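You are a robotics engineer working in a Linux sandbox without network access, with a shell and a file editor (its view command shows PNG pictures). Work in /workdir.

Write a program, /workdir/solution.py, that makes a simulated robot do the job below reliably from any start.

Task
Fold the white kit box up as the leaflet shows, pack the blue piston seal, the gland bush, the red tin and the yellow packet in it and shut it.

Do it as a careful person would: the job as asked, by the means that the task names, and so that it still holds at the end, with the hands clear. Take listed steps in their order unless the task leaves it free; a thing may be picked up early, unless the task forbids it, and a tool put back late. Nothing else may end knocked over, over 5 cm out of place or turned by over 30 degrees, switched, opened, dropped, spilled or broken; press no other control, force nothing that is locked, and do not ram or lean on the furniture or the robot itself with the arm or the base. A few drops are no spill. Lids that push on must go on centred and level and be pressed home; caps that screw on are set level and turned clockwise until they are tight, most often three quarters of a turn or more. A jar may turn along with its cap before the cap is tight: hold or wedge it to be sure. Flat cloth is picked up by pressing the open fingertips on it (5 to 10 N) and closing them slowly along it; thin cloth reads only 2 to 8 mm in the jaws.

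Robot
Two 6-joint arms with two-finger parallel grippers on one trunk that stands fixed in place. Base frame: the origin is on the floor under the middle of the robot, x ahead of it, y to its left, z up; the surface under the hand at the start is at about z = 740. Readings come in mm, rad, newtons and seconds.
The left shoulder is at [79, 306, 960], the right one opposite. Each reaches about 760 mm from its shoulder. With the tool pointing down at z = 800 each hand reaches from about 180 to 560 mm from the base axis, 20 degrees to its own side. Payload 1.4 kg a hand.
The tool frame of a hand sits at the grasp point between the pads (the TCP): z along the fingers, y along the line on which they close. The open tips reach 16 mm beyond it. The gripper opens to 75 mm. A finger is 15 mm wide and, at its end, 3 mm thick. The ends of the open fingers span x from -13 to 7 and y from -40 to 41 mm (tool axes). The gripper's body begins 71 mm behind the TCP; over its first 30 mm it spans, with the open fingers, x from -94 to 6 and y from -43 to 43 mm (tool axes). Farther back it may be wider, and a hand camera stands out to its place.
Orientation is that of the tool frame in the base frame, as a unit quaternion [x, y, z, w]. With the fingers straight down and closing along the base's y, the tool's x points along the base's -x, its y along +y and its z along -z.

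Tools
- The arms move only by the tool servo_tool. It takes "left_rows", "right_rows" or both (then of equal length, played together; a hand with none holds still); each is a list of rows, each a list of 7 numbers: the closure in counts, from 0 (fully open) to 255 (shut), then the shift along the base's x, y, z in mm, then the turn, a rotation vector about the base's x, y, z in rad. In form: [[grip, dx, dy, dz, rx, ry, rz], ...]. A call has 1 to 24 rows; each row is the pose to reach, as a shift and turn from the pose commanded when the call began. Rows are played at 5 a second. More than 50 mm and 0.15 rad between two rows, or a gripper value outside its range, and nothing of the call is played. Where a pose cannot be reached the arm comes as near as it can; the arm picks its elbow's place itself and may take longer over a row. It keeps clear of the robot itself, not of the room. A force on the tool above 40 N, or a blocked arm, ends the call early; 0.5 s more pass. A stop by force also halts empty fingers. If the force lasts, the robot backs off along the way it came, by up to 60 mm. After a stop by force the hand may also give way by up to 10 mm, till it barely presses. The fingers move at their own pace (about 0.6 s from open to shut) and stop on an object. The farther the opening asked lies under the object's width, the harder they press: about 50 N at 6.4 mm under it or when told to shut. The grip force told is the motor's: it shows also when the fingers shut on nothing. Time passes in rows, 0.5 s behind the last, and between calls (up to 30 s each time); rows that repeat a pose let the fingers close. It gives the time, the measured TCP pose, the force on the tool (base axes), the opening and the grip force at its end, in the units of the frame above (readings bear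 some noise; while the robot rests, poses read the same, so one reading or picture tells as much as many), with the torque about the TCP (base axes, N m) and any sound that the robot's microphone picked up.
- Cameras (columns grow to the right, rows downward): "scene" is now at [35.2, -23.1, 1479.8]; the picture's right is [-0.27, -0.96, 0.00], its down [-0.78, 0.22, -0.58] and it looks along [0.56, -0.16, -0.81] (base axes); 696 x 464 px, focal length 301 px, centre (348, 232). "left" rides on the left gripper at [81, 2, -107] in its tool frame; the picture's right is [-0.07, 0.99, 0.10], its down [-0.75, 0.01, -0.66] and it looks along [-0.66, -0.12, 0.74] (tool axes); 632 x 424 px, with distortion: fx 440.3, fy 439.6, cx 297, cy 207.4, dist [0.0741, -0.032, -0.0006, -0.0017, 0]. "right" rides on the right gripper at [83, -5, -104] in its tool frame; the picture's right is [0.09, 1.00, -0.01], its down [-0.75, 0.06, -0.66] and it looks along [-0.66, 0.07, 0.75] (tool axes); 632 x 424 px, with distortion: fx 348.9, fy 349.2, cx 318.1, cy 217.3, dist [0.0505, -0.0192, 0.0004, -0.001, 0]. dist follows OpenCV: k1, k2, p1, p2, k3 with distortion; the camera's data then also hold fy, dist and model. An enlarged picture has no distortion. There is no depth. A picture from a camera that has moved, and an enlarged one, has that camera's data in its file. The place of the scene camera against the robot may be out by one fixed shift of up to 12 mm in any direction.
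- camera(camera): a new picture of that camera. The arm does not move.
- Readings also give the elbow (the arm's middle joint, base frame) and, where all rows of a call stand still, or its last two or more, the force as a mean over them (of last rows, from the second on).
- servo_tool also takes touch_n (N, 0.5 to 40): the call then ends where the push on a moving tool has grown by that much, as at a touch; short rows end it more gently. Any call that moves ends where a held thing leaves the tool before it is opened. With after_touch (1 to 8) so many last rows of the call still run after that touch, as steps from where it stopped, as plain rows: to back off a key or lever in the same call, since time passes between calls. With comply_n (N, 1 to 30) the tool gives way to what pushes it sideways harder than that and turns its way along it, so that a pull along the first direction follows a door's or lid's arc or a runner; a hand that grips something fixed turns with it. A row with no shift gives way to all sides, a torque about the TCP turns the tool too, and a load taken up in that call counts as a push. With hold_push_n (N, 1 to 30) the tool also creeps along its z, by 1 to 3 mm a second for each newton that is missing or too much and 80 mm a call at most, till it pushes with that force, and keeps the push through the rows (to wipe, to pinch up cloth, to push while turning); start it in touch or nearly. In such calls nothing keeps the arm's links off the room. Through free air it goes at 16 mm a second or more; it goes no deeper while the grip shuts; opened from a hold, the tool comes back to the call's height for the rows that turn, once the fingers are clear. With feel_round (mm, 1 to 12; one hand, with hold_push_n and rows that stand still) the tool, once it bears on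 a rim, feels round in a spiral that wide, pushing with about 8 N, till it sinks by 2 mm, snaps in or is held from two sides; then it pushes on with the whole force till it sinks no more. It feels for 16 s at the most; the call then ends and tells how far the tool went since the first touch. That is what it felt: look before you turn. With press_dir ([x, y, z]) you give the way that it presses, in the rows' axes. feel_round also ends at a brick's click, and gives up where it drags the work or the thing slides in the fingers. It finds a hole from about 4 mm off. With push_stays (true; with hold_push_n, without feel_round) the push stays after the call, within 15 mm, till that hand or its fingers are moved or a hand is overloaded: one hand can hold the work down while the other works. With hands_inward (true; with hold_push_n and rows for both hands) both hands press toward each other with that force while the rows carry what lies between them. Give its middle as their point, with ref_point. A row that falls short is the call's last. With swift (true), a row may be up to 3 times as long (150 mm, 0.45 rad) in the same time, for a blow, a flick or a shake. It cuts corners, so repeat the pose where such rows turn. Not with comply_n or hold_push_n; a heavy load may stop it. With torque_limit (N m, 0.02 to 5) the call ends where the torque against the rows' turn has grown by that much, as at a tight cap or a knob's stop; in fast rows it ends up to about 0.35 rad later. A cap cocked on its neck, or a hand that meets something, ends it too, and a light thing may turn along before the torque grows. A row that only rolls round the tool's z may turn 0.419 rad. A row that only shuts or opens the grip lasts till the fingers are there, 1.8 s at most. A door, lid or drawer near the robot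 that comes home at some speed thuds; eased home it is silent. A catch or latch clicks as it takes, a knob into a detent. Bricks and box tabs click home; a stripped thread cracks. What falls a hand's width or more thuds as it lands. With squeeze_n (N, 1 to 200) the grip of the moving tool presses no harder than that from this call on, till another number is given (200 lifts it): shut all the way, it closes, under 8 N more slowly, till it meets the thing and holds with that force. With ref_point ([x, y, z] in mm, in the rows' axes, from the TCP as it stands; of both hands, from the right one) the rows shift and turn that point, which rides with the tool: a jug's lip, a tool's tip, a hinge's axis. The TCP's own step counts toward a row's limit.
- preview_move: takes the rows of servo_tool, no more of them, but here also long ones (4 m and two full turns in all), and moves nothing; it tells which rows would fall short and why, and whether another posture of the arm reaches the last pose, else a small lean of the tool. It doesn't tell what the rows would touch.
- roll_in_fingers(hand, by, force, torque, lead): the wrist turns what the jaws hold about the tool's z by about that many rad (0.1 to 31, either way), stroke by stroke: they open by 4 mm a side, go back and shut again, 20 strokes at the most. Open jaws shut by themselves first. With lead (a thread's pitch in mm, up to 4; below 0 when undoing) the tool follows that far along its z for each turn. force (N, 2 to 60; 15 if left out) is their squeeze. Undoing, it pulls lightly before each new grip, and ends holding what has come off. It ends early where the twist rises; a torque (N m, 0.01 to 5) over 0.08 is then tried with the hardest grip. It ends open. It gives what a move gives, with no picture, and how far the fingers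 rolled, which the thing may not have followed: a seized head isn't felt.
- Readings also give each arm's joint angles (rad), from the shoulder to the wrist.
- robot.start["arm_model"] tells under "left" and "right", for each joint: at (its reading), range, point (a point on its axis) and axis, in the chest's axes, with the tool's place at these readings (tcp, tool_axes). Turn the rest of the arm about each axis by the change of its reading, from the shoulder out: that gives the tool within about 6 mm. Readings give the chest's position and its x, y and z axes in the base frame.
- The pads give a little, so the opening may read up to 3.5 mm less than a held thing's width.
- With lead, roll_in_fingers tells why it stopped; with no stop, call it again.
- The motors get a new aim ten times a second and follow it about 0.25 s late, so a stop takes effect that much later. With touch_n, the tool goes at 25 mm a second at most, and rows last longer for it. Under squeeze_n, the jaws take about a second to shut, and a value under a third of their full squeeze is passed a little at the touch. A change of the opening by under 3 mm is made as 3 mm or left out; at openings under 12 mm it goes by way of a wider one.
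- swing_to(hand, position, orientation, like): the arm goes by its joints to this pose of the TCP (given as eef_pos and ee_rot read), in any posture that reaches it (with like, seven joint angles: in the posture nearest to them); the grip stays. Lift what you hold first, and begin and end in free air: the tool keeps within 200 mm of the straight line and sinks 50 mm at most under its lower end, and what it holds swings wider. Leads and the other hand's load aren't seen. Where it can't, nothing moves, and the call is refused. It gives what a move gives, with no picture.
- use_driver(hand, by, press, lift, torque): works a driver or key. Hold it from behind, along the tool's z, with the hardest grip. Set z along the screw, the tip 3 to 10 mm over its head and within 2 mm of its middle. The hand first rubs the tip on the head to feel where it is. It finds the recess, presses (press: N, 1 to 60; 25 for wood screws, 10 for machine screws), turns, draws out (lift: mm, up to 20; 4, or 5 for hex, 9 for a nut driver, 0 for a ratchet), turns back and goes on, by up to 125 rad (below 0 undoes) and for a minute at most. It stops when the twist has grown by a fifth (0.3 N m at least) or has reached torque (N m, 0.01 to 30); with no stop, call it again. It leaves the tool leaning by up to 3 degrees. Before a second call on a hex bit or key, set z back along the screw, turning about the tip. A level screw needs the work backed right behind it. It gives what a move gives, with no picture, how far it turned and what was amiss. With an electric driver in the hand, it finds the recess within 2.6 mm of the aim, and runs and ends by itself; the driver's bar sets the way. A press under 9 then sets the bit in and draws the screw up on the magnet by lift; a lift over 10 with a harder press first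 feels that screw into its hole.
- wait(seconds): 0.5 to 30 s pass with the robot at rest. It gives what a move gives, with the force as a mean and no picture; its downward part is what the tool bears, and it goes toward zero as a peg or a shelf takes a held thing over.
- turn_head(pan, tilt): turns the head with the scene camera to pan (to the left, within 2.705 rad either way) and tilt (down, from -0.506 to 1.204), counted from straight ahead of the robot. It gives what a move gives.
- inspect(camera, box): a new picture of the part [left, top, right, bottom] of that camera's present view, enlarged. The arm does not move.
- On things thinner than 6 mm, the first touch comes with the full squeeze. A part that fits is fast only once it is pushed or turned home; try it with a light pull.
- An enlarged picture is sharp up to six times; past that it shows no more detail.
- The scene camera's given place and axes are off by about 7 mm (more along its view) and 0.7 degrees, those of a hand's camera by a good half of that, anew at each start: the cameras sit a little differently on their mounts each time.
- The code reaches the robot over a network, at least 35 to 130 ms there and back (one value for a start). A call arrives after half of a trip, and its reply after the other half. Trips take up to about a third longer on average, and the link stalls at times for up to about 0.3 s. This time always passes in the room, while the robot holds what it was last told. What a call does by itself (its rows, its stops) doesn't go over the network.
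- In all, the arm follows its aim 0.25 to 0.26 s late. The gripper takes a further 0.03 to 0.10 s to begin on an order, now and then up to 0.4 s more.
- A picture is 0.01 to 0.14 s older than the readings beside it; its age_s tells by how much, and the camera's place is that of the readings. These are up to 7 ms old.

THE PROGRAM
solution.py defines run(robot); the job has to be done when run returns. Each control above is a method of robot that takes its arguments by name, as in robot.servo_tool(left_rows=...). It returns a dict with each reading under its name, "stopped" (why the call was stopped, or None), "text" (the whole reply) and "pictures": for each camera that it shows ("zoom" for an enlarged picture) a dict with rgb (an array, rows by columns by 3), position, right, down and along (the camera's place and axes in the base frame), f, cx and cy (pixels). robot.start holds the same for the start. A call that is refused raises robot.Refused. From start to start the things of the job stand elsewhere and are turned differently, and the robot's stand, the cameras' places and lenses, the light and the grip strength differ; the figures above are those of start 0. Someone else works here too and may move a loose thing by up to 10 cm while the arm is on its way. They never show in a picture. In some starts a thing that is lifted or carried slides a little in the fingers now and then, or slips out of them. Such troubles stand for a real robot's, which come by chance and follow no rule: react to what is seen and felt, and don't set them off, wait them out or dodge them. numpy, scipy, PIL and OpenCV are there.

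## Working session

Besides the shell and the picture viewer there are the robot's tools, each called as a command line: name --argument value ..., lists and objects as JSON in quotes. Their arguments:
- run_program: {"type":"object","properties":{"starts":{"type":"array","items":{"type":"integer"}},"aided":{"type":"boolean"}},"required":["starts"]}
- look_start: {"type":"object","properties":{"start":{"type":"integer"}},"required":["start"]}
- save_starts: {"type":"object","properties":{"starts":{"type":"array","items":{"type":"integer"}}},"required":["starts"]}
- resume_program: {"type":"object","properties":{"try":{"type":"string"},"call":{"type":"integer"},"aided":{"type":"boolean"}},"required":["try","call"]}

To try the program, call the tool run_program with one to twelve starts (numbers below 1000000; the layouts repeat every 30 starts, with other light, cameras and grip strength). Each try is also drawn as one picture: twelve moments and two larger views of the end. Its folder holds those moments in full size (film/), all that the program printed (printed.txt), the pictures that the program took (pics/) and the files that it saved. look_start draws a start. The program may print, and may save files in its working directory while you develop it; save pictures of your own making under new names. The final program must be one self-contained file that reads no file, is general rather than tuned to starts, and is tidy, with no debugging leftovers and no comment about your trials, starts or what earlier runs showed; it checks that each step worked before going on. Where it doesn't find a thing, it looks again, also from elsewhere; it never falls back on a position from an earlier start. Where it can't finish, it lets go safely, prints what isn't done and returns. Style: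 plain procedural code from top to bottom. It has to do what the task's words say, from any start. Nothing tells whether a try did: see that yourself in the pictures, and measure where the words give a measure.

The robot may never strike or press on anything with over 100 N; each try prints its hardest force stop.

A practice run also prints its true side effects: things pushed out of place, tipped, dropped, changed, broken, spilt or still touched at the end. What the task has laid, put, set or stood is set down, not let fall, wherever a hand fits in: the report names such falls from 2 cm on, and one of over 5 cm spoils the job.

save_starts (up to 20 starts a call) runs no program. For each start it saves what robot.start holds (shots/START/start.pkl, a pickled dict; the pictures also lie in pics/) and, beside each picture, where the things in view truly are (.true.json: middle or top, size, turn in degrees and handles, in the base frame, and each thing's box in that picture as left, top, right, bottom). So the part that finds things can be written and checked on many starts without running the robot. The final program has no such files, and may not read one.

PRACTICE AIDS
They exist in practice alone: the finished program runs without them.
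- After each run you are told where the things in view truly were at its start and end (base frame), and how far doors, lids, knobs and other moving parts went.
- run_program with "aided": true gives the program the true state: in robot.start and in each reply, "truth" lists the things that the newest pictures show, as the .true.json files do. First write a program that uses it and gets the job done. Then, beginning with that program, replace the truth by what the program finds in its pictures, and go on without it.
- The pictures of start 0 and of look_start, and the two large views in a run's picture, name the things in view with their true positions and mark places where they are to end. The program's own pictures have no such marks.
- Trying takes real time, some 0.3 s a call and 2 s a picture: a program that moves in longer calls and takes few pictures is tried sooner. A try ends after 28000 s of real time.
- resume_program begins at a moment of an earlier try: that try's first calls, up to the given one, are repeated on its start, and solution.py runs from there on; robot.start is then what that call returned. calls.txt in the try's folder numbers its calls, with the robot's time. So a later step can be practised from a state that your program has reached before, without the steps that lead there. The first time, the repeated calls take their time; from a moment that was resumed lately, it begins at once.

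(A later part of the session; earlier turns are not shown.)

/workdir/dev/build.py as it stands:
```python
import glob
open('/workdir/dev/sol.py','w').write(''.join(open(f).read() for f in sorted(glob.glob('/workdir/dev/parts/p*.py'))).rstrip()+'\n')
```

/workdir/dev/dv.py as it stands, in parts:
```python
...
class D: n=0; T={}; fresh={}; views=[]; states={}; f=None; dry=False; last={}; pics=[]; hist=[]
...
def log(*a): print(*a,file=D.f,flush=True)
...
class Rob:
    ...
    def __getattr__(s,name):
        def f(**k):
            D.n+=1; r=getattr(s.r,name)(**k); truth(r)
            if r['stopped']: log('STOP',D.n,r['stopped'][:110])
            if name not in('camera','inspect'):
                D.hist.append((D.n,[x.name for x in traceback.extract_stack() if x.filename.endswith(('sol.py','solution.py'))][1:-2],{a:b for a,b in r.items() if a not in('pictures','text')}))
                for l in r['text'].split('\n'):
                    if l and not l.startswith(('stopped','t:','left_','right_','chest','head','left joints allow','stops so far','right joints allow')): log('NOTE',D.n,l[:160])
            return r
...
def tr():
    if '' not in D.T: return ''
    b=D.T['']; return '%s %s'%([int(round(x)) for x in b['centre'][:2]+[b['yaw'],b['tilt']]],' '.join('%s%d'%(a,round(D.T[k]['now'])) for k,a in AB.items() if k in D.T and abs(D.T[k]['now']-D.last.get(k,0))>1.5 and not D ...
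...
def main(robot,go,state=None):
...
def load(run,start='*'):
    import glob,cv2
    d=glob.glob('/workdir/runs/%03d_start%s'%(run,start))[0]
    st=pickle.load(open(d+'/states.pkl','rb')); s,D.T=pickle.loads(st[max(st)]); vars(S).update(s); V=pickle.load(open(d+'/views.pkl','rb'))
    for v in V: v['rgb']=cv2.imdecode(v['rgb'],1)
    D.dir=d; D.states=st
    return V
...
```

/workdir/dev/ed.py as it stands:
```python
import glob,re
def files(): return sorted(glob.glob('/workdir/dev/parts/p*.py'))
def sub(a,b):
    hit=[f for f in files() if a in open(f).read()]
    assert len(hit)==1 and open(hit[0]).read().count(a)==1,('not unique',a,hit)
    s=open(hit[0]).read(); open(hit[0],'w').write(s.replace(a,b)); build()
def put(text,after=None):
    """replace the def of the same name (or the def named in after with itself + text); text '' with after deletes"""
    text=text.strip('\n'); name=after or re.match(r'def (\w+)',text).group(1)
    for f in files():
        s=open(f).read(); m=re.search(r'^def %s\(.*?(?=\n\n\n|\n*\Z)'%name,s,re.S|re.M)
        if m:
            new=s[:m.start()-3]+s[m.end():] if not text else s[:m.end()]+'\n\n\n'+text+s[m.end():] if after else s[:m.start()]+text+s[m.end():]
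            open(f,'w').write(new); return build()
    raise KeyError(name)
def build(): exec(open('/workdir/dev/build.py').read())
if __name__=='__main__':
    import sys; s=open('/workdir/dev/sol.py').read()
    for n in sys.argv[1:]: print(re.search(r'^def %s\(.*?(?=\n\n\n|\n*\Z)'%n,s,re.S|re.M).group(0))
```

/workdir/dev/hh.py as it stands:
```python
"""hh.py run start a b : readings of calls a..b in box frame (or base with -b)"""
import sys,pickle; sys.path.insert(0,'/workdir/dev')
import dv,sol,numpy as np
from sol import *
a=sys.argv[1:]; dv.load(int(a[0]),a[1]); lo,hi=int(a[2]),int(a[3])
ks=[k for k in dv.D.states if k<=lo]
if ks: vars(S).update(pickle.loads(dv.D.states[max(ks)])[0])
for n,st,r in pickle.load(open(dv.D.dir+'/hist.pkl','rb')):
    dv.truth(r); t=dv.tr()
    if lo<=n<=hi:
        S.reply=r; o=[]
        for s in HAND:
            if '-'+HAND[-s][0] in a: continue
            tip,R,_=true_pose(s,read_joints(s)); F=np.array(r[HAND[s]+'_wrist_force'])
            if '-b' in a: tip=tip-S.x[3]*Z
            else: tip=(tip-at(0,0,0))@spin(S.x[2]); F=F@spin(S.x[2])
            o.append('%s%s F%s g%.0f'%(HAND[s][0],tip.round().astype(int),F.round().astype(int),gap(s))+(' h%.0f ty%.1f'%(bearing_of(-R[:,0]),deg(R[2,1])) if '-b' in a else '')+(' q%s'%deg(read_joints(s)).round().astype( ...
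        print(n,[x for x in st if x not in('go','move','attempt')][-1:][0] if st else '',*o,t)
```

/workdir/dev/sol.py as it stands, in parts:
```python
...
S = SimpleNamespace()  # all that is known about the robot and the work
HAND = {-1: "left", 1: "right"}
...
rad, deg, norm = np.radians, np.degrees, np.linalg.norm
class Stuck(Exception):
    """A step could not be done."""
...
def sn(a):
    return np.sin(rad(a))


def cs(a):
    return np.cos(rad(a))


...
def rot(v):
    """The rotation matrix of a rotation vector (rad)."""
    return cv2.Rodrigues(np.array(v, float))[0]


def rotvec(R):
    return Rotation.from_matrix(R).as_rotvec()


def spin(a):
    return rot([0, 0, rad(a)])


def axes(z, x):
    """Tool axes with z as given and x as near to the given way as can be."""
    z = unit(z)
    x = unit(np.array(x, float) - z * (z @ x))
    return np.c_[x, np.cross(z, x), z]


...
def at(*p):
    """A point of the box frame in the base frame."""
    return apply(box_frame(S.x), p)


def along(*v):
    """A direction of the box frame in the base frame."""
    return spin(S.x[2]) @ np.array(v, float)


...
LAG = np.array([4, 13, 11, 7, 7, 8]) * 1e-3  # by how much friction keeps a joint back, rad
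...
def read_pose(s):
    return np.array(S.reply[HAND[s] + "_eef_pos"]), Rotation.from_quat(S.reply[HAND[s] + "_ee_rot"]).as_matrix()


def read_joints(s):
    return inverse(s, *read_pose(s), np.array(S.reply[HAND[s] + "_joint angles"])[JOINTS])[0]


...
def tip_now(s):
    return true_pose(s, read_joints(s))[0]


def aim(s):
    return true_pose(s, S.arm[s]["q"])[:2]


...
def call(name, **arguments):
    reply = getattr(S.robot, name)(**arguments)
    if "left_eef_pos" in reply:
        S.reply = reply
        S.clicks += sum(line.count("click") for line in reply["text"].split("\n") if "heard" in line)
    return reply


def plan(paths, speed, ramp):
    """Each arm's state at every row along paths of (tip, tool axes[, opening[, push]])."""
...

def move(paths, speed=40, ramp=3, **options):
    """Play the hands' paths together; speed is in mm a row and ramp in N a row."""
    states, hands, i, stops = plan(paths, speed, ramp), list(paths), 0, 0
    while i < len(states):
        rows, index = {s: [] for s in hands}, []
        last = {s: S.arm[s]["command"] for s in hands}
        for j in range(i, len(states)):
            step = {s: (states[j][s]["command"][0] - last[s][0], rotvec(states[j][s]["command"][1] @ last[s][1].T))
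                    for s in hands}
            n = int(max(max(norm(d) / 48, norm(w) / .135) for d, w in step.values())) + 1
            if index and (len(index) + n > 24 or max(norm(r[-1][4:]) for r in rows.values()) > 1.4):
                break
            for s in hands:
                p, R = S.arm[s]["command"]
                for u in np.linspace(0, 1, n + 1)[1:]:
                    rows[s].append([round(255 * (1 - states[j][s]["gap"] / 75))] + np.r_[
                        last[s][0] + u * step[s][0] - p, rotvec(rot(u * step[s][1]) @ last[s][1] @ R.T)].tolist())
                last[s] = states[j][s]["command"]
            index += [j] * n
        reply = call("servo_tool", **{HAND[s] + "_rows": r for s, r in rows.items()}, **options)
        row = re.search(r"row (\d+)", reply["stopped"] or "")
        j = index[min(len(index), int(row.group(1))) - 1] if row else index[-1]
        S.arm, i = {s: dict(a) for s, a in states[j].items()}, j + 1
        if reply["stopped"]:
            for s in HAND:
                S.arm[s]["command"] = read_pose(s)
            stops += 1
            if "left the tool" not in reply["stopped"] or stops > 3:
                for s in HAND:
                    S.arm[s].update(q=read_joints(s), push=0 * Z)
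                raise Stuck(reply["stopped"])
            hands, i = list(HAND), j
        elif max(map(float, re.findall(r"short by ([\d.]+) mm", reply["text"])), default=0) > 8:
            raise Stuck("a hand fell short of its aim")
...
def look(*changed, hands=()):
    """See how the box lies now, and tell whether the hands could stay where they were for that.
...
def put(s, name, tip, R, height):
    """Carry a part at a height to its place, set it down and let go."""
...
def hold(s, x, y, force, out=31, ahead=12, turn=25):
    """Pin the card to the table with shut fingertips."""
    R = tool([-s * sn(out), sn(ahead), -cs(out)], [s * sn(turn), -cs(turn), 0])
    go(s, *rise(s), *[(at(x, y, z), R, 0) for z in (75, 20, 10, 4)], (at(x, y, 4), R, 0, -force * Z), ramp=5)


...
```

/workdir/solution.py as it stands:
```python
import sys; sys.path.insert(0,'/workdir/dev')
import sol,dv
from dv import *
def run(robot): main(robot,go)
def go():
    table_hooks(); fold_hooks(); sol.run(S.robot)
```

View /tmp/a.png

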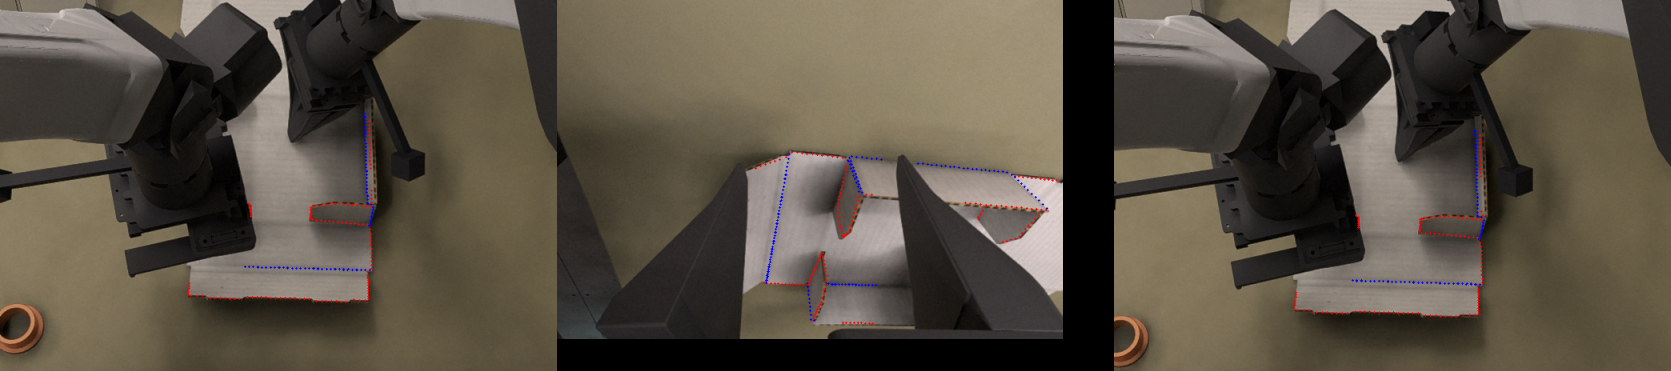

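```bash
cd /workdir && cat > /tmp/t9.py <<'E'
import sys,pickle; sys.path.insert(0,'/workdir/dev')
import dv,sol,numpy as np
from sol import *
for st in (10,0,25,6,14,18,24):
    dv.load(75,st); E={-1:[],1:[]}
    for n,b in dv.D.states.items():
        vars(S).update(pickle.loads(b)[0])
        for s in HAND:
            if S.arm[s]['push'].any(): continue
            e=(tip_now(s)-aim(s)[0])@spin(S.x[2]); dq=(read_joints(s)-S.arm[s]['q'])*1e3; E[s].append(np.r_[e,dq,S.arm[s]['lag']*1e3])
            if st==10 and s<0 and n in(175,186): print(n,e,dq,S.arm[s]['lag']*1e3,deg(read_joints(s)))
    for s in HAND:
        A=np.array(E[s]); fit=np.array([np.polyfit(A[:,9+j]/LAG[j]/1e3,A[:,3+j],1) for j in range(6)])
        print(st,s,'err',A[:,:3].mean(0).round(),A[:,:3].std(0).round(),'bias',fit[:,1].round(),'slope',fit[:,0].round(),'sd',A[:,3:9].std(0).round())
E
python3 /tmp/t9.py
```

```text
175 [ 7.5 16.  -1.5] [  32.4   -9.9   24.3 -101.5   86.7   50. ] [ -4.  13. -11.   7.  -7.  -8.] [ 41.3  22.1 115.4  35.2  93.9 -32.3]
186 [ 6.2 14.1 -2.9] [  30.3  -10.6   33.1 -107.4   81.5   58. ] [ -4.  13. -11.   7.   7.   8.] [ 39.5  23.2 114.2  35.5  93.6 -36.5]
10 -1 err [ 2.  4. -2.] [3. 8. 1.] bias [  4.  -3.  15. -39.  23.  35.] slope [ -6.  -2.   4.   1. -10.  23.] sd [13.  9. 20. 56. 37. 29.]
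10 1 err [ 0. -2. -1.] [1. 4. 1.] bias [ 0.  2. -0.  4. -2.  0.] slope [-2. -3. -0.  5.  5. -0.] sd [ 3.  3.  5. 12.  8.  5.]
0 -1 err [-0. -1. -1.] [1. 1. 2.] bias [ 0.  1.  2. -2.  0.  1.] slope [ 0. -4. -1.  2.  4.  2.] sd [1. 6. 5. 7. 7. 2.]
0 1 err [-1.  1. -0.] [1. 2. 1.] bias [ 2.  4. -3. -0. -4. -1.] slope [2. 1. 5. 2. 8. 1.] sd [2. 2. 6. 4. 9. 3.]
25 -1 err [-0. -0. -1.] [1. 1. 1.] bias [-0.  2.  2. -3. -1. -0.] slope [ 0. -0.  2.  1.  2.  2.] sd [3. 3. 4. 6. 5. 4.]
25 1 err [ 1. -1. -2.] [3. 2. 3.] bias [-2.  2.  4. -2.  6. -3.] slope [-0. -2. -1.  3. -2.  0.] sd [ 2.  6. 12. 11. 16.  3.]
6 -1 err [ 0. -1. -1.] [1. 1. 1.] bias [ 1.  2.  2. -1. -1.  1.] slope [ 1.  0.  1.  1.  3. -0.] sd [2. 5. 6. 4. 6. 3.]
6 1 err [-0. -1. -1.] [1. 1. 1.] bias [-1.  5. -1.  1. -3. -0.] slope [-1.  0.  2.  1.  4.  0.] sd [3. 4. 7. 6. 7. 3.]
14 -1 err [-0. -2. -1.] [1. 2. 1.] bias [-1.  3. -0.  2. -3.  2.] slope [-1. -1.  5.  1.  3.  2.] sd [2. 5. 9. 5. 5. 3.]
14 1 err [-0. -4. -2.] [1. 2. 3.] bias [ 4. -2.  2. -1. -4. -2.] slope [ 3. -5.  8.  2.  7.  2.] sd [3. 6. 9. 6. 6. 4.]
18 -1 err [-1.  0. -0.] [2. 3. 2.] bias [-1.  3.  0. -4.  0.  1.] slope [-0.  0. 12.  7.  2.  4.] sd [ 5. 21. 45. 19.  6.  5.]
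18 1 err [-1. -0.  1.] [2. 1. 1.] bias [ 1. -1. -3.  1. -1.  0.] slope [-3. -1.  0.  6.  5. -0.] sd [4. 3. 3. 6. 7. 5.]
24 -1 err [ 1.  1. -3.] [3. 5. 5.] bias [  5.   6.   5. -11.   6.   2.] slope [ -1.   0.  -5. -14.  -4.  -4.] sd [13.  5. 22. 58. 26. 20.]
24 1 err [ 1. -3. -3.] [3. 3. 6.] bias [1. 6. 7. 3. 9. 5.] slope [-2.  6. 10. -4. -2.  4.] sd [ 6.  7. 20. 13. 21.  7.]/tmp/t9.py:13: RankWarning: Polyfit may be poorly conditioned
  A=np.array(E[s]); fit=np.array([np.polyfit(A[:,9+j]/LAG[j]/1e3,A[:,3+j],1) for j in range(6)])
/tmp/t9.py:13: RankWarning: Polyfit may be poorly conditioned
  A=np.array(E[s]); fit=np.array([np.polyfit(A[:,9+j]/LAG[j]/1e3,A[:,3+j],1) for j in range(6)])
```

```bash
cd /workdir && grep -E "^ *17[012]\b" runs/075_start10/calls.txt | cut -c1-400; grep -h NOTE runs/07[345]_start*/log.txt runs/067*/log.txt | grep -v click | cut -c1-200 | head -20; cat > /tmp/t9.py <<'E'
import sys,pickle; sys.path.insert(0,'/workdir/dev')
import dv,sol,numpy as np
from sol import *
for st in (10,24,18):
    dv.load(75,st); o=[]
    for n,b in dv.D.states.items():
        vars(S).update(pickle.loads(b)[0])
        for s in HAND:
            if S.arm[s]['push'].any(): continue
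            e=(tip_now(s)-aim(s)[0]); dq=(read_joints(s)-S.arm[s]['q'])*1e3
            if abs(dq).max()>35: o.append('%d%s:%.0f/%.0f'%(n,HAND[s][0],norm(e),abs(dq).max()))
    print(st,*o)
E
python3 /tmp/t9.py
```

```text
170 273.4 s servo_tool
171 276.3 s servo_tool
172 277.7 s servo_tool
NOTE 177 left hand out of reach, approached as far as the arm can: row 1 (row 1: the arm would meet the other arm; short by 6.0 mm and 0.017 rad)
NOTE 178 left hand out of reach, approached as far as the arm can: row 1 (row 1: the arm would meet the other arm; short by 7.0 mm and 0.017 rad)
NOTE 179 left hand out of reach, approached as far as the arm can: row 1 (row 1: the arm would meet the other arm; short by 6.0 mm and 0.017 rad)
NOTE 180 left hand out of reach, approached as far as the arm can: row 1 (row 1: the arm would meet the other arm; short by 7.0 mm and 0.017 rad)
NOTE 182 left hand out of reach, approached as far as the arm can: row 2 (row 2: the arm would meet the other arm; short by 8.0 mm and 0.017 rad)
NOTE 183 left hand out of reach, approached as far as the arm can: row 1 (row 1: the arm would meet the other arm; short by 10.0 mm and 0.017 rad)
NOTE 171 left hand out of reach, approached as far as the arm can: row 12 (row 12: the arm would meet the other arm; short by 5.0 mm and 0.017 rad)
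NOTE 80 the left forearm leant on something, up to 5 N
NOTE 254 left hand out of reach, approached as far as the arm can: row 10 (row 10: the arm would meet the other arm; short by 8.0 mm and 0.017 rad)
NOTE 270 left hand out of reach, approached as far as the arm can: row 11 (row 11: the arm would meet the other arm; short by 8.0 mm and 0.017 rad)
NOTE 291 right hand out of reach, approached as far as the arm can: row 1 (row 1: the arm can't take that pose from this posture; short by 0.0 mm and 0.052 rad)
NOTE 366 right hand out of reach, approached as far as the arm can: row 17 (row 17: joint 4 at its end (1 is at the shoulder); short by 6.0 mm and 0.052 rad)
NOTE 372 the left forearm leant on something, up to 10 N
NOTE 337 right hand out of reach, approached as far as the arm can: row 17 (row 17: joint 4 at its end (1 is at the shoulder); short by 6.0 mm and 0.052 rad)
10 175l:18/102 177l:18/103 186l:16/107 211l:15/165 211r:12/41
24 258l:24/172 274l:23/183 276l:22/175 339r:16/46 360r:16/51 362r:16/50
18 208l:5/39 216l:4/38 232l:7/129 234l:9/181
```

```bash
cd /workdir && python3 - <<'E'
s=open('dev/hh.py').read()
s=s.replace("    if lo<=n<=hi:\n","    if lo<=n<=hi:\n        ks=[k for k in dv.D.states if k<n]\n        if ks: vars(S).update(pickle.loads(dv.D.states[max(ks)])[0])\n")
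open('dev/hh.py','w').write(s)
E
python3 dev/hh.py 75 14 112 124 | cut -c1-120;python3 dev/hh.py 75 14 176 200 | cut -c1-120; echo; python3 dev/hh.py 75 25 68 77 | cut -c1-120; echo;  python3 dev/hh.py 75 18 165 181 | cut -c1-120
```

```text
114 feel_height l[-111   -7    1] F[ 1  2 13] g0 r[131 -25  68] F[-1  3  0] g75 [440, -6, -95, 0] 
115 park l[-192  -26   96] F[1 3 0] g75 r[130 -25  68] F[-1  4  0] g75 [440, -6, -95, 0] 
116 feel_height l[-192  -26   96] F[0 3 1] g75 r[111  -8   0] F[-1  1 12] g0 [440, -6, -95, 0] 
117 park l[-192  -26   96] F[1 2 0] g75 r[189 -28  96] F[-2  3  0] g75 [440, -6, -95, 0] 
118 hold l[-190  -23   98] F[ 1  4 -1] g75 r[ 23 -10  -6] F[-2  1 26] g0 [440, -6, -95, 0] 
120 lift_edge l[-131   -2    5] F[-1  0  7] g20 r[23 -9 -7] F[-2  2 26] g0 [440, -6, -95, 0] 
121 lift_edge l[-105    8   28] F[-2 -2  1] g20 r[16 -4  7] F[ 0 -1  4] g0 [441, -11, -95, 0] 
122 let_go l[-109    2   79] F[ 0  1 -2] g34 r[16 -4  7] F[ 1 -1  4] g0 [441, -11, -95, 0] 
123 put_side_up l[-105    7   88] F[ 0 -1 -1] g34 r[16 -4  7] F[ 0 -2  4] g0 [441, -11, -95, 0] 
124 let_go l[-105    8   89] F[0 0 0] g34 r[18 -5 86] F[ 0  0 -1] g14 [441, -12, -95, 0] 
176 park l[-190  -21   99] F[0 2 0] g75 r[190 -20 103] F[ 1 -3 -1] g75 [442, -20, -96, 0] 
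177 hold l[-20 -11  -8] F[ 2  1 26] g0 r[191 -19 104] F[ 0 -1  0] g75 [442, -20, -96, 0] 
179 lift_edge l[-19 -11  -9] F[ 2  2 25] g0 r[130  -3   4] F[1 0 6] g20 [442, -19, -96, 0] 
180 lift_edge l[-21 -12  -8] F[-5  0 27] g0 r[30  6 66] F[0 0 0] g20 [443, -12, -96, 0] 
181 lift_edge l[-23 -12  -8] F[-1  1 28] g0 r[141  -6  33] F[ 0 -2 -1] g20 [443, -12, -96, 0] 
184 hold l[-17 -12  -8] F[ 3  2 27] g0 r[149  -8  33] F[-1  1  0] g20 [443, -12, -96, 0] 
186 lift_edge l[-17 -13  -8] F[ 4  2 25] g0 r[130  -1   4] F[ 2 -2  6] g20 [443, -12, -96, 0] 
187 lift_edge l[-19 -14  -7] F[-4  2 28] g0 r[28  9 72] F[0 0 0] g20 [444, -5, -96, 0] 
188 lift_edge l[-22 -14  -8] F[ 0  1 27] g0 r[141  -4  36] F[ 0  1 -1] g20 [444, -5, -96, 0] 
191 lift_edge l[-14 -14  -8] F[ 1  4 26] g0 r[130   0   4] F[ 1 -2  5] g20 [443, -5, -96, 0] 
192 lift_edge l[-16 -14  -7] F[-5  0 29] g0 r[24  9 77] F[-1  0  0] g20 [444, 1, -95, 0] 
193 lift_edge l[-19 -13  -8] F[ 0  2 27] g0 r[142  -3  36] F[ 0  0 -1] g20 [444, 1, -95, 0] 
196 hold l[-19 -11  -8] F[ 0  1 27] g0 r[148  -5  36] F[-1  1  0] g20 [445, 0, -95, 0] 
198 lift_edge l[-20 -12  -8] F[ 1  0 27] g0 r[129   1   4] F[ 3 -1  5] g20 [445, 0, -95, 0] 
199 lift_edge l[-21 -13  -7] F[-4  2 28] g0 r[22  6 77] F[ 1 -3  1] g20 [446, 6, -95, 0] 
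200 lift_edge l[-24 -13  -8] F[ 1  4 27] g0 r[140  -5  34] F[-1  4 -1] g20 [446, 6, -95, 0] 

69 lift_edge l[-132   -2    4] F[-2  1  7] g20 r[23 -8 -4] F[ 1  0 29] g0 [416, -53, -98, 0] 
70 lift_edge l[-26   1  65] F[-2 -4  1] g20 r[20 -8 -3] F[ 8  0 29] g0 [416, -53, -98, 0] L3
71 lift_edge l[-141   -3   35] F[ 1  2 -1] g20 r[23 -8 -4] F[ 2  0 31] g0 [416, -53, -98, 0] 
74 lift_edge l[-131   -3    4] F[-2  0  7] g20 r[23 -8 -4] F[ 1  0 28] g0 [416, -53, -98, 0] 
75 lift_edge l[-26  -3  61] F[ 0 -2  0] g20 r[20 -8 -3] F[ 7 -1 29] g0 [416, -53, -98, 0] L51
76 lift_edge l[-139   -3   35] F[ 0  2 -1] g20 r[22 -8 -4] F[ 1  0 30] g0 [416, -52, -98, 0] L38

165 hold l[-136    2   75] F[1 1 0] g0 r[ 9 24  2] F[ 2 -1 28] g0 [418, -131, -102, 0] 
167 lift_edge l[ -59 -147   75] F[2 2 0] g17 r[10 23  1] F[ 1 -2 29] g0 [418, -131, -102, 0] 
168 lift_edge l[ -47 -171    4] F[-1 -3  6] g20 r[10 23  1] F[ 2 -1 28] g0 [418, -131, -102, 0] 
169 lift_edge l[-37 -73  80] F[ 0  0 -1] g20 r[14 24 -3] F[ 3  3 28] g0 [430, -135, -106, 0] 
170 lift_edge l[ -46 -179   59] F[3 2 0] g20 r[12 30  0] F[ 3 -1 28] g0 [430, -135, -106, 0] 
171 put_front_up l[-135 -113   74] F[-2 -4  0] g74 r[12 29  0] F[ 2 -1 28] g0 [430, -135, -106, 0] 
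174 hold l[-129 -134   74] F[ 0 -3  0] g74 r[ 8 22  0] F[ 1 -3 28] g0 [430, -134, -106, 0] 
176 lift_edge l[ -46 -171    7] F[-1 -1  2] g44 r[ 9 22  0] F[ 1 -3 30] g0 [430, -134, -106, 0] 
177 lift_edge l[-32 -67  97] F[-3 -3  0] g20 r[14 24 -3] F[ 3  2 28] g0 [442, -140, -110, 0] 
178 lift_edge l[ -42 -179   57] F[ 2  1 -1] g20 r[12 30  0] F[ 1 -3 28] g0 [442, -140, -110, 0] 
179 put_front_up l[-136 -114   75] F[-4 -4  0] g75 r[12 30  0] F[ 3 -2 28] g0 [442, -140, -110, 0] 
```

```bash
cd /workdir && cat > solution.py <<'E'
import sys; sys.path.insert(0,'/workdir/dev')
import sol,dv,time
from dv import *
from sol import above,placed,upright,bearing_of,shoulder,Z,rise,travel,unit,along,at,axes,sn,cs,aim,move,rot,rad,deg
def run(robot): main(robot,go,('075_start14',178))
def go():
    for rows in ([[0,0,0,10,0,0,0]]*20,[[0,0,45*k,0,0,0,0] for k in range(1,9)]):
        t=time.time(); r=S.robot.r.preview_move(right_rows=rows); log(time.time()-t,list(r),r['text'][:600])
    s=1; length=44.5
    tip, Q, push = *aim(-s), S.arm[-s]["push"]
    def step(*path,**k):
        move({s: list(path), -s: [(tip, Q, None, push - (p[3] * [.4, .4, 0] if len(p) > 3 else 0)) for p in path]},**k)
    for tilt,op,down,inward in [(15,20,7,16),(15,20,3,12),(10,40,7,16),(6,60,7,16),(6,60,3,12),(24,20,7,16)]:
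        sol.look(); out,crease=along(s,0,0),at(s*86.5,0,0); o=[]
        R = axes(-out * sn(tilt) - Z * cs(tilt), along(0,-1,0))
        origin = crease - op/2 * R[:, 1] * np.sign(R[:, 1] @ out); edge = origin + out * length
        def rec(k): d=sol.tip_now(s)-edge; o.append('%s:%.0f,%.1f,%.0f'%(k,d@out,d[2],D.T['right side']['now'])); return d@out
        step((edge+14*out+30*Z,R,op),*[(edge + 10 * out + z * Z, R, op) for z in (20, 12, 6)],(edge + 7 * out, R)); rec('t')
        step((edge + 7 * out, R,op,-down*Z)); rec('d')
        for f in range(4,inward+1,4): step((edge, R,op,-down*Z-f*out)); rec(f)
        for up in (0,4,7,10):
            step((edge, R, op, -inward*out+up*Z),ramp=8)
            if rec('u%d'%up)<-30 or D.T['right side']['now']>8: break
        step((edge,R,op),ramp=10); step((edge+14*out+30*Z,R,op))
        log(tilt,op,down,*o,tr())
E
```

```text
(no output)
```

resume_program --try "075_start14" --call 178 --aided true

```text
start 14: the program ran to its end; ended at 299 s after 50 calls; force stops 1, the hardest at 40 N; side effects: sk box is still touched; sk box right side is still touched; picture: runs/076_start14/film.png
truly, at the start (base frame, mm): white kit box middle [331.0, 111.0, 741.0], turned -123.0 degrees; blue piston seal middle [339.0, -203.0, 749.0], turned 74.0 degrees; white kit box inside top [332.0, 110.0, 743.0], turned -123.0 degrees; gland bush middle [321.0, 300.0, 749.0], turned 29.0 degrees; red tin middle [272.0, -127.0, 749.0], turned 7.0 degrees; yellow packet middle [195.0, 356.0, 750.0], turned -120.0 degrees; white kit box right side middle [271.0, 19.0, 741.0], turned to 0.0 degrees (shut 90.0, open 0.0); white kit box right back ear middle [352.0, -33.0, 741.0], turned to 0.0 degrees (shut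 90.0, open 0.0); white kit box right front ear middle [188.0, 73.0, 741.0], turned to -0.0 degrees (shut 90.0, open 0.0); white kit box back wall middle [412.0, 58.0, 742.0], turned to 0.0 degrees (shut 90.0, open 0.0); white kit box right lid wing middle [437.0, -76.0, 741.0], turned to 0.0 degrees (shut 90.0, open 0.0); white kit box front wall middle [249.0, 164.0, 741.0], turned to 0.0 degrees (shut 90.0, open 0.0); white kit box left front ear middle [306.0, 256.0, 741.0], turned to -0.0 degrees (shut 90.0, open 0.0); white kit box wall top middle [228.0, 178.0, 741.0], turned to 0.0 degrees (shut 90.0, open 0.0); white kit box lid middle [489.0, 9.0, 741.0], turned to -0.0 degrees (shut 90.0, open 0.0); white kit box inner wall middle [206.0, 191.0, 741.0], turned to 0.0 degrees (shut 90.0, open 0.0)
truly, at the end (base frame, mm): white kit box middle [442.0, -14.0, 741.0], turned -96.0 degrees; blue piston seal middle [342.0, -268.0, 749.0], turned 63.0 degrees; white kit box inside top [444.0, -14.0, 743.0], turned -96.0 degrees; gland bush middle [321.0, 300.0, 749.0], turned 29.0 degrees; red tin middle [347.0, -359.0, 749.0], turned -75.0 degrees; yellow packet middle [195.0, 356.0, 750.0], turned -120.0 degrees; white kit box right side middle [431.0, -122.0, 743.0], turned to 4.5 degrees (shut 90.0, open 0.0); white kit box left side middle [451.0, 73.0, 764.0], turned to 88.4 degrees (shut 90.0, open 0.0); white kit box front wall middle [346.0, -4.0, 742.0], turned to 0.1 degrees (shut 90.0, open 0.0); white kit box right front ear middle [332.0, -112.0, 743.0], turned to 0.0 degrees (shut 90.0, open 0.0); white kit box right back ear middle [527.0, -132.0, 743.0], turned to 0.1 degrees (shut 90.0, open 0.0); white kit box back wall middle [538.0, -24.0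, 742.0], turned to 0.0 degrees (shut 90.0, open 0.0); white kit box wall top middle [320.0, -1.0, 742.0], turned to -0.0 degrees (shut 90.0, open 0.0); white kit box left front ear middle [359.0, 99.0, 764.0], turned to -35.4 degrees (shut 90.0, open 0.0); white kit box left back ear middle [544.0, 78.0, 764.0], turned to -35.5 degrees (shut 90.0, open 0.0); white kit box inner wall middle [295.0, 1.0, 742.0], turned to 0.0 degrees (shut 90.0, open 0.0)
truly, parts that move: white kit box right side turns from 90 (shut) to 0 (open) degrees: 0 at the start, 0 to 4.5 on the way, 4.5 at the end; white kit box right back ear turns from 90 (shut) to 0 (open) degrees: 0 at the start, 0 to 0.1 on the way, 0.1 at the end; white kit box right front ear turns from 90 (shut) to 0 (open) degrees: -0 at the start, -0 to -0 on the way, 0 at the end; white kit box back wall turns from 90 (shut) to 0 (open) degrees: 0 at the start, 0 to 0 on the way, 0 at the end; white kit box right lid wing turns from 90 (shut) to 0 (open) degrees: 0 at the start, 0 to 0 on the way, 0 at the end; white kit box front wall turns from 90 (shut) to 0 (open) degrees: 0 at the start, 0 to 0.1 on the way, 0.1 at the end; white kit box left front ear turns from 90 (shut) to 0 (open) degrees: -0 at the start, -72.3 to -0 on the way, -35.4 at the end; white kit box wall top turns from 90 (shut) to 0 (open) degrees: 0 at the start, 0 to 0 on the way, -0 at the end
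```

```bash
cd /workdir && cat runs/076_start14/log.txt | cut -c1-700
```

```text
0.5290565490722656 ['stopped', 'text', 'every row is in reach', 'truth', 'pictures'] every row is in reach
0.1209561824798584 ['stopped', 'text', 'right hand would fall short', 'truth', 'pictures'] right hand would fall short: row 5, 6, 7, 8 (row 5: the arm would meet the other arm; short by 24.0 mm and 0.0 rad; no clear posture reaches the last pose from here)
15 20 7 t:9,1.7,0 d:10,0.3,0 4:8,1.0,0 8:-4,1.5,-0 12:-5,2.0,0 16:-7,2.3,0 u0:-8,3.5,0 u4:-8,4.4,0 u7:-8,4.9,0 u10:-63,30.8,0 [442, -14, -96, 0] L88 LF-35 LB-36
15 20 3 t:6,1.6,-0 d:7,1.1,-0 4:-2,2.4,-0 8:-4,2.4,0 12:-6,3.0,0 u0:-6,3.5,0 u4:-6,4.2,0 u7:-7,5.1,1 u10:-7,7.7,4 [442, -14, -96, 0] 
10 40 7 t:9,1.4,1 d:10,-0.3,1 4:7,0.1,1 8:6,0.4,1 12:-6,1.2,1 16:-7,1.7,1 u0:-7,3.0,1 u4:-8,3.7,1 u7:-8,5.2,2 u10:-9,6.0,2 [442, -14, -96, 0] 
NOTE 226 right hand out of reach, approached as far as the arm can: row 1 (row 1: the arm would meet the other arm; short by 9.0 mm and 0.017 rad)
STUCK a hand fell short of its aim ['step', 'move']
226 end real58 t299 [442, -14, -96, 0] R4
```

```bash
cd /workdir && python3 - <<'E'
import sys; sys.path.insert(0,'dev')
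from ed import *
put('''
def make_rows(states, hands):
    """The arguments of one call that plays the first states, and for each row the number of its state."""
    rows, index = {s: [] for s in hands}, []
    last = {s: S.arm[s]["command"] for s in hands}
    for j, state in enumerate(states):
        step = {s: (state[s]["command"][0] - last[s][0], rotvec(state[s]["command"][1] @ last[s][1].T)) for s in hands}
        n = int(max(max(norm(d) / 48, norm(w) / .135) for d, w in step.values())) + 1
        if index and (len(index) + n > 24 or max(norm(r[-1][4:]) for r in rows.values()) > 1.4):
            break
        for s in hands:
            p, R = S.arm[s]["command"]
            for u in np.linspace(0, 1, n + 1)[1:]:
                rows[s].append([round(255 * (1 - state[s]["gap"] / 75))] + np.r_[
                    last[s][0] + u * step[s][0] - p, rotvec(rot(u * step[s][1]) @ last[s][1] @ R.T)].tolist())
            last[s] = state[s]["command"]
        index += [j] * n
    return {HAND[s] + "_rows": r for s, r in rows.items()}, index
''',after='plan')
put('''
def move(paths, speed=40, ramp=3, **options):
    """Play the hands' paths together, leaving out a few rows if need be; speed is in mm a row, ramp in N a row."""
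    states, hands, stops, left_out = plan(paths, speed, ramp), list(paths), 0, 0
    while states:
        rows, index = make_rows(states, hands)
        short = re.search(r"row (\\d+): ([^;]*)", call("preview_move", **rows)["text"])
        if short:
            del states[index[int(short.group(1)) - 1]]
            left_out += 1
            if left_out > 5:
                raise Stuck(short.group(2))
            continue
        stopped = call("servo_tool", **rows, **options)["stopped"]
        row = re.search(r"row (\\d+)", stopped or "")
        j = index[min(len(index), int(row.group(1))) - 1] if row else index[-1]
        S.arm, states = {s: dict(a) for s, a in states[j].items()}, states[j + 1:]
        if stopped:
            hands, stops = list(HAND), stops + 1
            for s in HAND:
                S.arm[s]["command"] = read_pose(s)
            if "left the tool" not in stopped or stops > 3:
                for s in HAND:
                    S.arm[s].update(q=read_joints(s), push=0 * Z)
                raise Stuck(stopped)
''')
s=open('dev/dv.py').read()
s=s.replace("""            if name not in('camera','inspect'):""","""            if name=='preview_move':
                if 'every row' not in r['text']: log('SHORT',D.n,[x.name for x in traceback.extract_stack() if x.filename.endswith('sol.py') and x.name not in('go','move','call')][-1:],r['text'][0],r['text'].split('(',1)[-1][:90])
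            elif name not in('camera','inspect'):""")
open('dev/dv.py','w').write(s)
s=open('solution.py').read()
a=s.index("    for rows in"); b=s.index("    s=1;")
s=s[:a]+"    sol.hold(-1,-15,0,26,out=42,ahead=8,turn=10)\n"+s[b:]
s=s.replace("[(15,20,7,16),(15,20,3,12),(10,40,7,16),(6,60,7,16),(6,60,3,12),(24,20,7,16)]","[(7,50,3,12),(7,50,3,8),(4,75,3,8),(11,40,3,12),(11,40,3,8),(15,20,3,8),(7,50,3,5)]")
s=s.replace("for f in range(4,inward+1,4): step((edge, R,op,-down*Z-f*out)); rec(f)","step((edge, R,op,-down*Z-max(8,inward)*out)); rec('in')")
s=s.replace("""        for up in (0,4,7,10):
            step((edge, R, op, -inward*out+up*Z),ramp=8)
            if rec('u%d'%up)<-30 or D.T['right side']['now']>8: break""","""        up=5
        for _ in range(9):
            up+=2 if D.T['right side']['now']<6.5 else 1 if D.T['right side']['now']<9.5 else 0
            step((edge, R, op, -inward*out+up*Z),ramp=8)
            if rec('u%d'%up)<-22: break""").replace("; rec('t')","").replace("; rec('d')","")
open('solution.py','w').write(s)
E
```

```text
(no output)
```

resume_program --try "075_start14" --call 178 --aided true

```text
start 14: the program ran to its end; ended at 353 s after 205 calls; force stops 0; side effects: sk box is still touched; picture: runs/077_start14/film.png
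truly, at the start (base frame, mm): white kit box middle [331.0, 111.0, 741.0], turned -123.0 degrees; blue piston seal middle [339.0, -203.0, 749.0], turned 74.0 degrees; white kit box inside top [332.0, 110.0, 743.0], turned -123.0 degrees; gland bush middle [321.0, 300.0, 749.0], turned 29.0 degrees; red tin middle [272.0, -127.0, 749.0], turned 7.0 degrees; yellow packet middle [195.0, 356.0, 750.0], turned -120.0 degrees; white kit box right side middle [271.0, 19.0, 741.0], turned to 0.0 degrees (shut 90.0, open 0.0); white kit box right back ear middle [352.0, -33.0, 741.0], turned to 0.0 degrees (shut 90.0, open 0.0); white kit box right front ear middle [188.0, 73.0, 741.0], turned to -0.0 degrees (shut 90.0, open 0.0); white kit box back wall middle [412.0, 58.0, 742.0], turned to 0.0 degrees (shut 90.0, open 0.0); white kit box right lid wing middle [437.0, -76.0, 741.0], turned to 0.0 degrees (shut 90.0, open 0.0); white kit box front wall middle [249.0, 164.0, 741.0], turned to 0.0 degrees (shut 90.0, open 0.0); white kit box left front ear middle [306.0, 256.0, 741.0], turned to -0.0 degrees (shut 90.0, open 0.0); white kit box wall top middle [228.0, 178.0, 741.0], turned to 0.0 degrees (shut 90.0, open 0.0); white kit box lid middle [489.0, 9.0, 741.0], turned to -0.0 degrees (shut 90.0, open 0.0); white kit box inner wall middle [206.0, 191.0, 741.0], turned to 0.0 degrees (shut 90.0, open 0.0)
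truly, at the end (base frame, mm): white kit box middle [442.0, -17.0, 741.0], turned -96.0 degrees; blue piston seal middle [342.0, -268.0, 749.0], turned 63.0 degrees; white kit box inside top [443.0, -18.0, 743.0], turned -96.0 degrees; gland bush middle [321.0, 300.0, 749.0], turned 29.0 degrees; red tin middle [347.0, -359.0, 749.0], turned -75.0 degrees; yellow packet middle [195.0, 356.0, 750.0], turned -120.0 degrees; white kit box right side middle [431.0, -126.0, 742.0], turned to 0.1 degrees (shut 90.0, open 0.0); white kit box left side middle [450.0, 69.0, 764.0], turned to 88.5 degrees (shut 90.0, open 0.0); white kit box front wall middle [345.0, -8.0, 742.0], turned to 0.0 degrees (shut 90.0, open 0.0); white kit box right front ear middle [332.0, -116.0, 742.0], turned to 0.0 degrees (shut 90.0, open 0.0); white kit box back wall middle [538.0, -27.0, 742.0], turned to 0.0 degrees (shut 90.0, open 0.0); white kit box right back ear middle [527.0, -135.0, 742.0], turned to 0.1 degrees (shut 90.0, open 0.0); white kit box left front ear middle [358.0, 95.0, 764.0], turned to -35.4 degrees (shut 90.0, open 0.0); white kit box wall top middle [320.0, -6.0, 742.0], turned to -0.0 degrees (shut 90.0, open 0.0); white kit box left back ear middle [542.0, 75.0, 764.0], turned to -35.5 degrees (shut 90.0, open 0.0); white kit box inner wall middle [294.0, -3.0, 742.0], turned to -0.0 degrees (shut 90.0, open 0.0)
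truly, parts that move: white kit box right side turns from 90 (shut) to 0 (open) degrees: 0 at the start, 0 to 12 on the way, 0.1 at the end; white kit box right back ear turns from 90 (shut) to 0 (open) degrees: 0 at the start, 0 to 0.1 on the way, 0.1 at the end; white kit box right front ear turns from 90 (shut) to 0 (open) degrees: -0 at the start, -0 to -0 on the way, 0 at the end; white kit box back wall turns from 90 (shut) to 0 (open) degrees: 0 at the start, 0 to 0 on the way, 0 at the end; white kit box right lid wing turns from 90 (shut) to 0 (open) degrees: 0 at the start, 0 to 0 on the way, 0 at the end; white kit box front wall turns from 90 (shut) to 0 (open) degrees: 0 at the start, 0 to 0.1 on the way, 0 at the end; white kit box left front ear turns from 90 (shut) to 0 (open) degrees: -0 at the start, -35.5 to -0 on the way, -35.4 at the end; white kit box wall top turns from 90 (shut) to 0 (open) degrees: 0 at the start, 0 to 0 on the way, -0 at the end
```

```bash
cd /workdir && cat runs/077_start14/log.txt | cut -c1-250 | head -30; tail -3 runs/077_start14/calls.txt
```

```text
7 50 3 in:-6,2.6,0 u7:-7,7.4,4 u9:-7,9.1,7 u10:-7,9.5,7 u11:-8,11.1,9 u12:-8,13.7,12 u12:-8,13.6,12 u12:-8,13.6,12 u12:-8,13.6,12 u12:-8,13.6,12 [442, -19, -96, 0] L89 LF-36 LB-36
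7 50 3 in:-4,2.0,0 u7:-6,4.9,1 u9:-6,7.7,5 u11:-6,10.5,8 u12:-6,12.0,10 u12:-6,12.0,10 u12:-6,12.0,10 u12:-6,12.0,10 u12:-6,12.0,10 u12:-6,12.0,10 [442, -19, -96, 0] 
4 75 3 in:-4,1.4,0 u7:-5,3.4,0 u9:-5,7.1,5 u11:-5,11.1,9 u12:-6,11.7,11 u12:-6,11.7,11 u12:-6,11.7,11 u12:-6,11.7,11 u12:-6,11.7,11 u12:-6,11.7,11 [442, -19, -96, 0] 
11 40 3 in:-6,3.2,-0 u7:-7,7.7,4 u9:-7,10.6,8 u10:-8,11.4,9 u11:-8,12.3,10 u11:-8,12.3,10 u11:-8,12.3,10 u11:-8,12.3,10 u11:-8,12.3,10 u11:-8,12.3,10 [442, -18, -96, 0] 
11 40 3 in:-4,2.4,-0 u7:-5,4.6,1 u9:-5,7.9,5 u11:-6,11.2,9 u12:-6,12.2,10 u12:-6,12.2,10 u12:-6,12.2,10 u12:-6,12.2,10 u12:-6,12.2,10 u12:-6,12.2,10 [442, -18, -96, 0] 
15 20 3 in:-4,2.2,0 u7:-5,5.6,2 u9:-5,6.3,3 u11:-5,9.5,7 u12:-6,11.1,8 u13:-6,13.4,11 u13:-6,13.6,11 u13:-6,13.6,11 u13:-6,13.5,11 u13:-6,13.5,11 [442, -18, -96, 0] 
7 50 3 in:-5,1.6,-0 u7:-4,5.4,3 u9:-4,8.0,6 u11:-5,11.0,10 u11:-5,10.7,10 u11:-5,10.7,10 u11:-5,10.7,10 u11:-5,10.7,10 u11:-5,10.7,10 u11:-5,10.7,10 [442, -17, -96, 0] 
383 end real148 t353 [442, -17, -96, 0] 
381 352.0 s servo_tool
382 352.0 s preview_move
383 352.8 s servo_tool
```

```bash
cd /workdir && wc -l dev/parts/*.py dev/*.py
```

```text
   370 dev/parts/p1.py
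   301 dev/parts/p2.py
   144 dev/parts/p3.py
   376 dev/parts/p4.py
   167 dev/parts/p5.py
   103 dev/parts/p6.py
    57 dev/parts/p7.py
   161 dev/parts/p8.py
    35 dev/parts/p9.py
     2 dev/build.py
    32 dev/bx.py
    19 dev/col.py
    55 dev/dr.py
     5 dev/dry.py
   108 dev/dv.py
    19 dev/ed.py
     6 dev/full.py
    20 dev/hh.py
     8 dev/hs.py
    36 dev/kin.py
    22 dev/lay.py
    21 dev/lg.py
   142 dev/mo.py
    10 dev/mont.py
    21 dev/opt.py
    25 dev/rl.py
    23 dev/shape.py
  1714 dev/sol.py
   188 dev/st.py
    10 dev/v.py
    48 dev/vis0.py
     6 dev/vv.py
  4254 total
```

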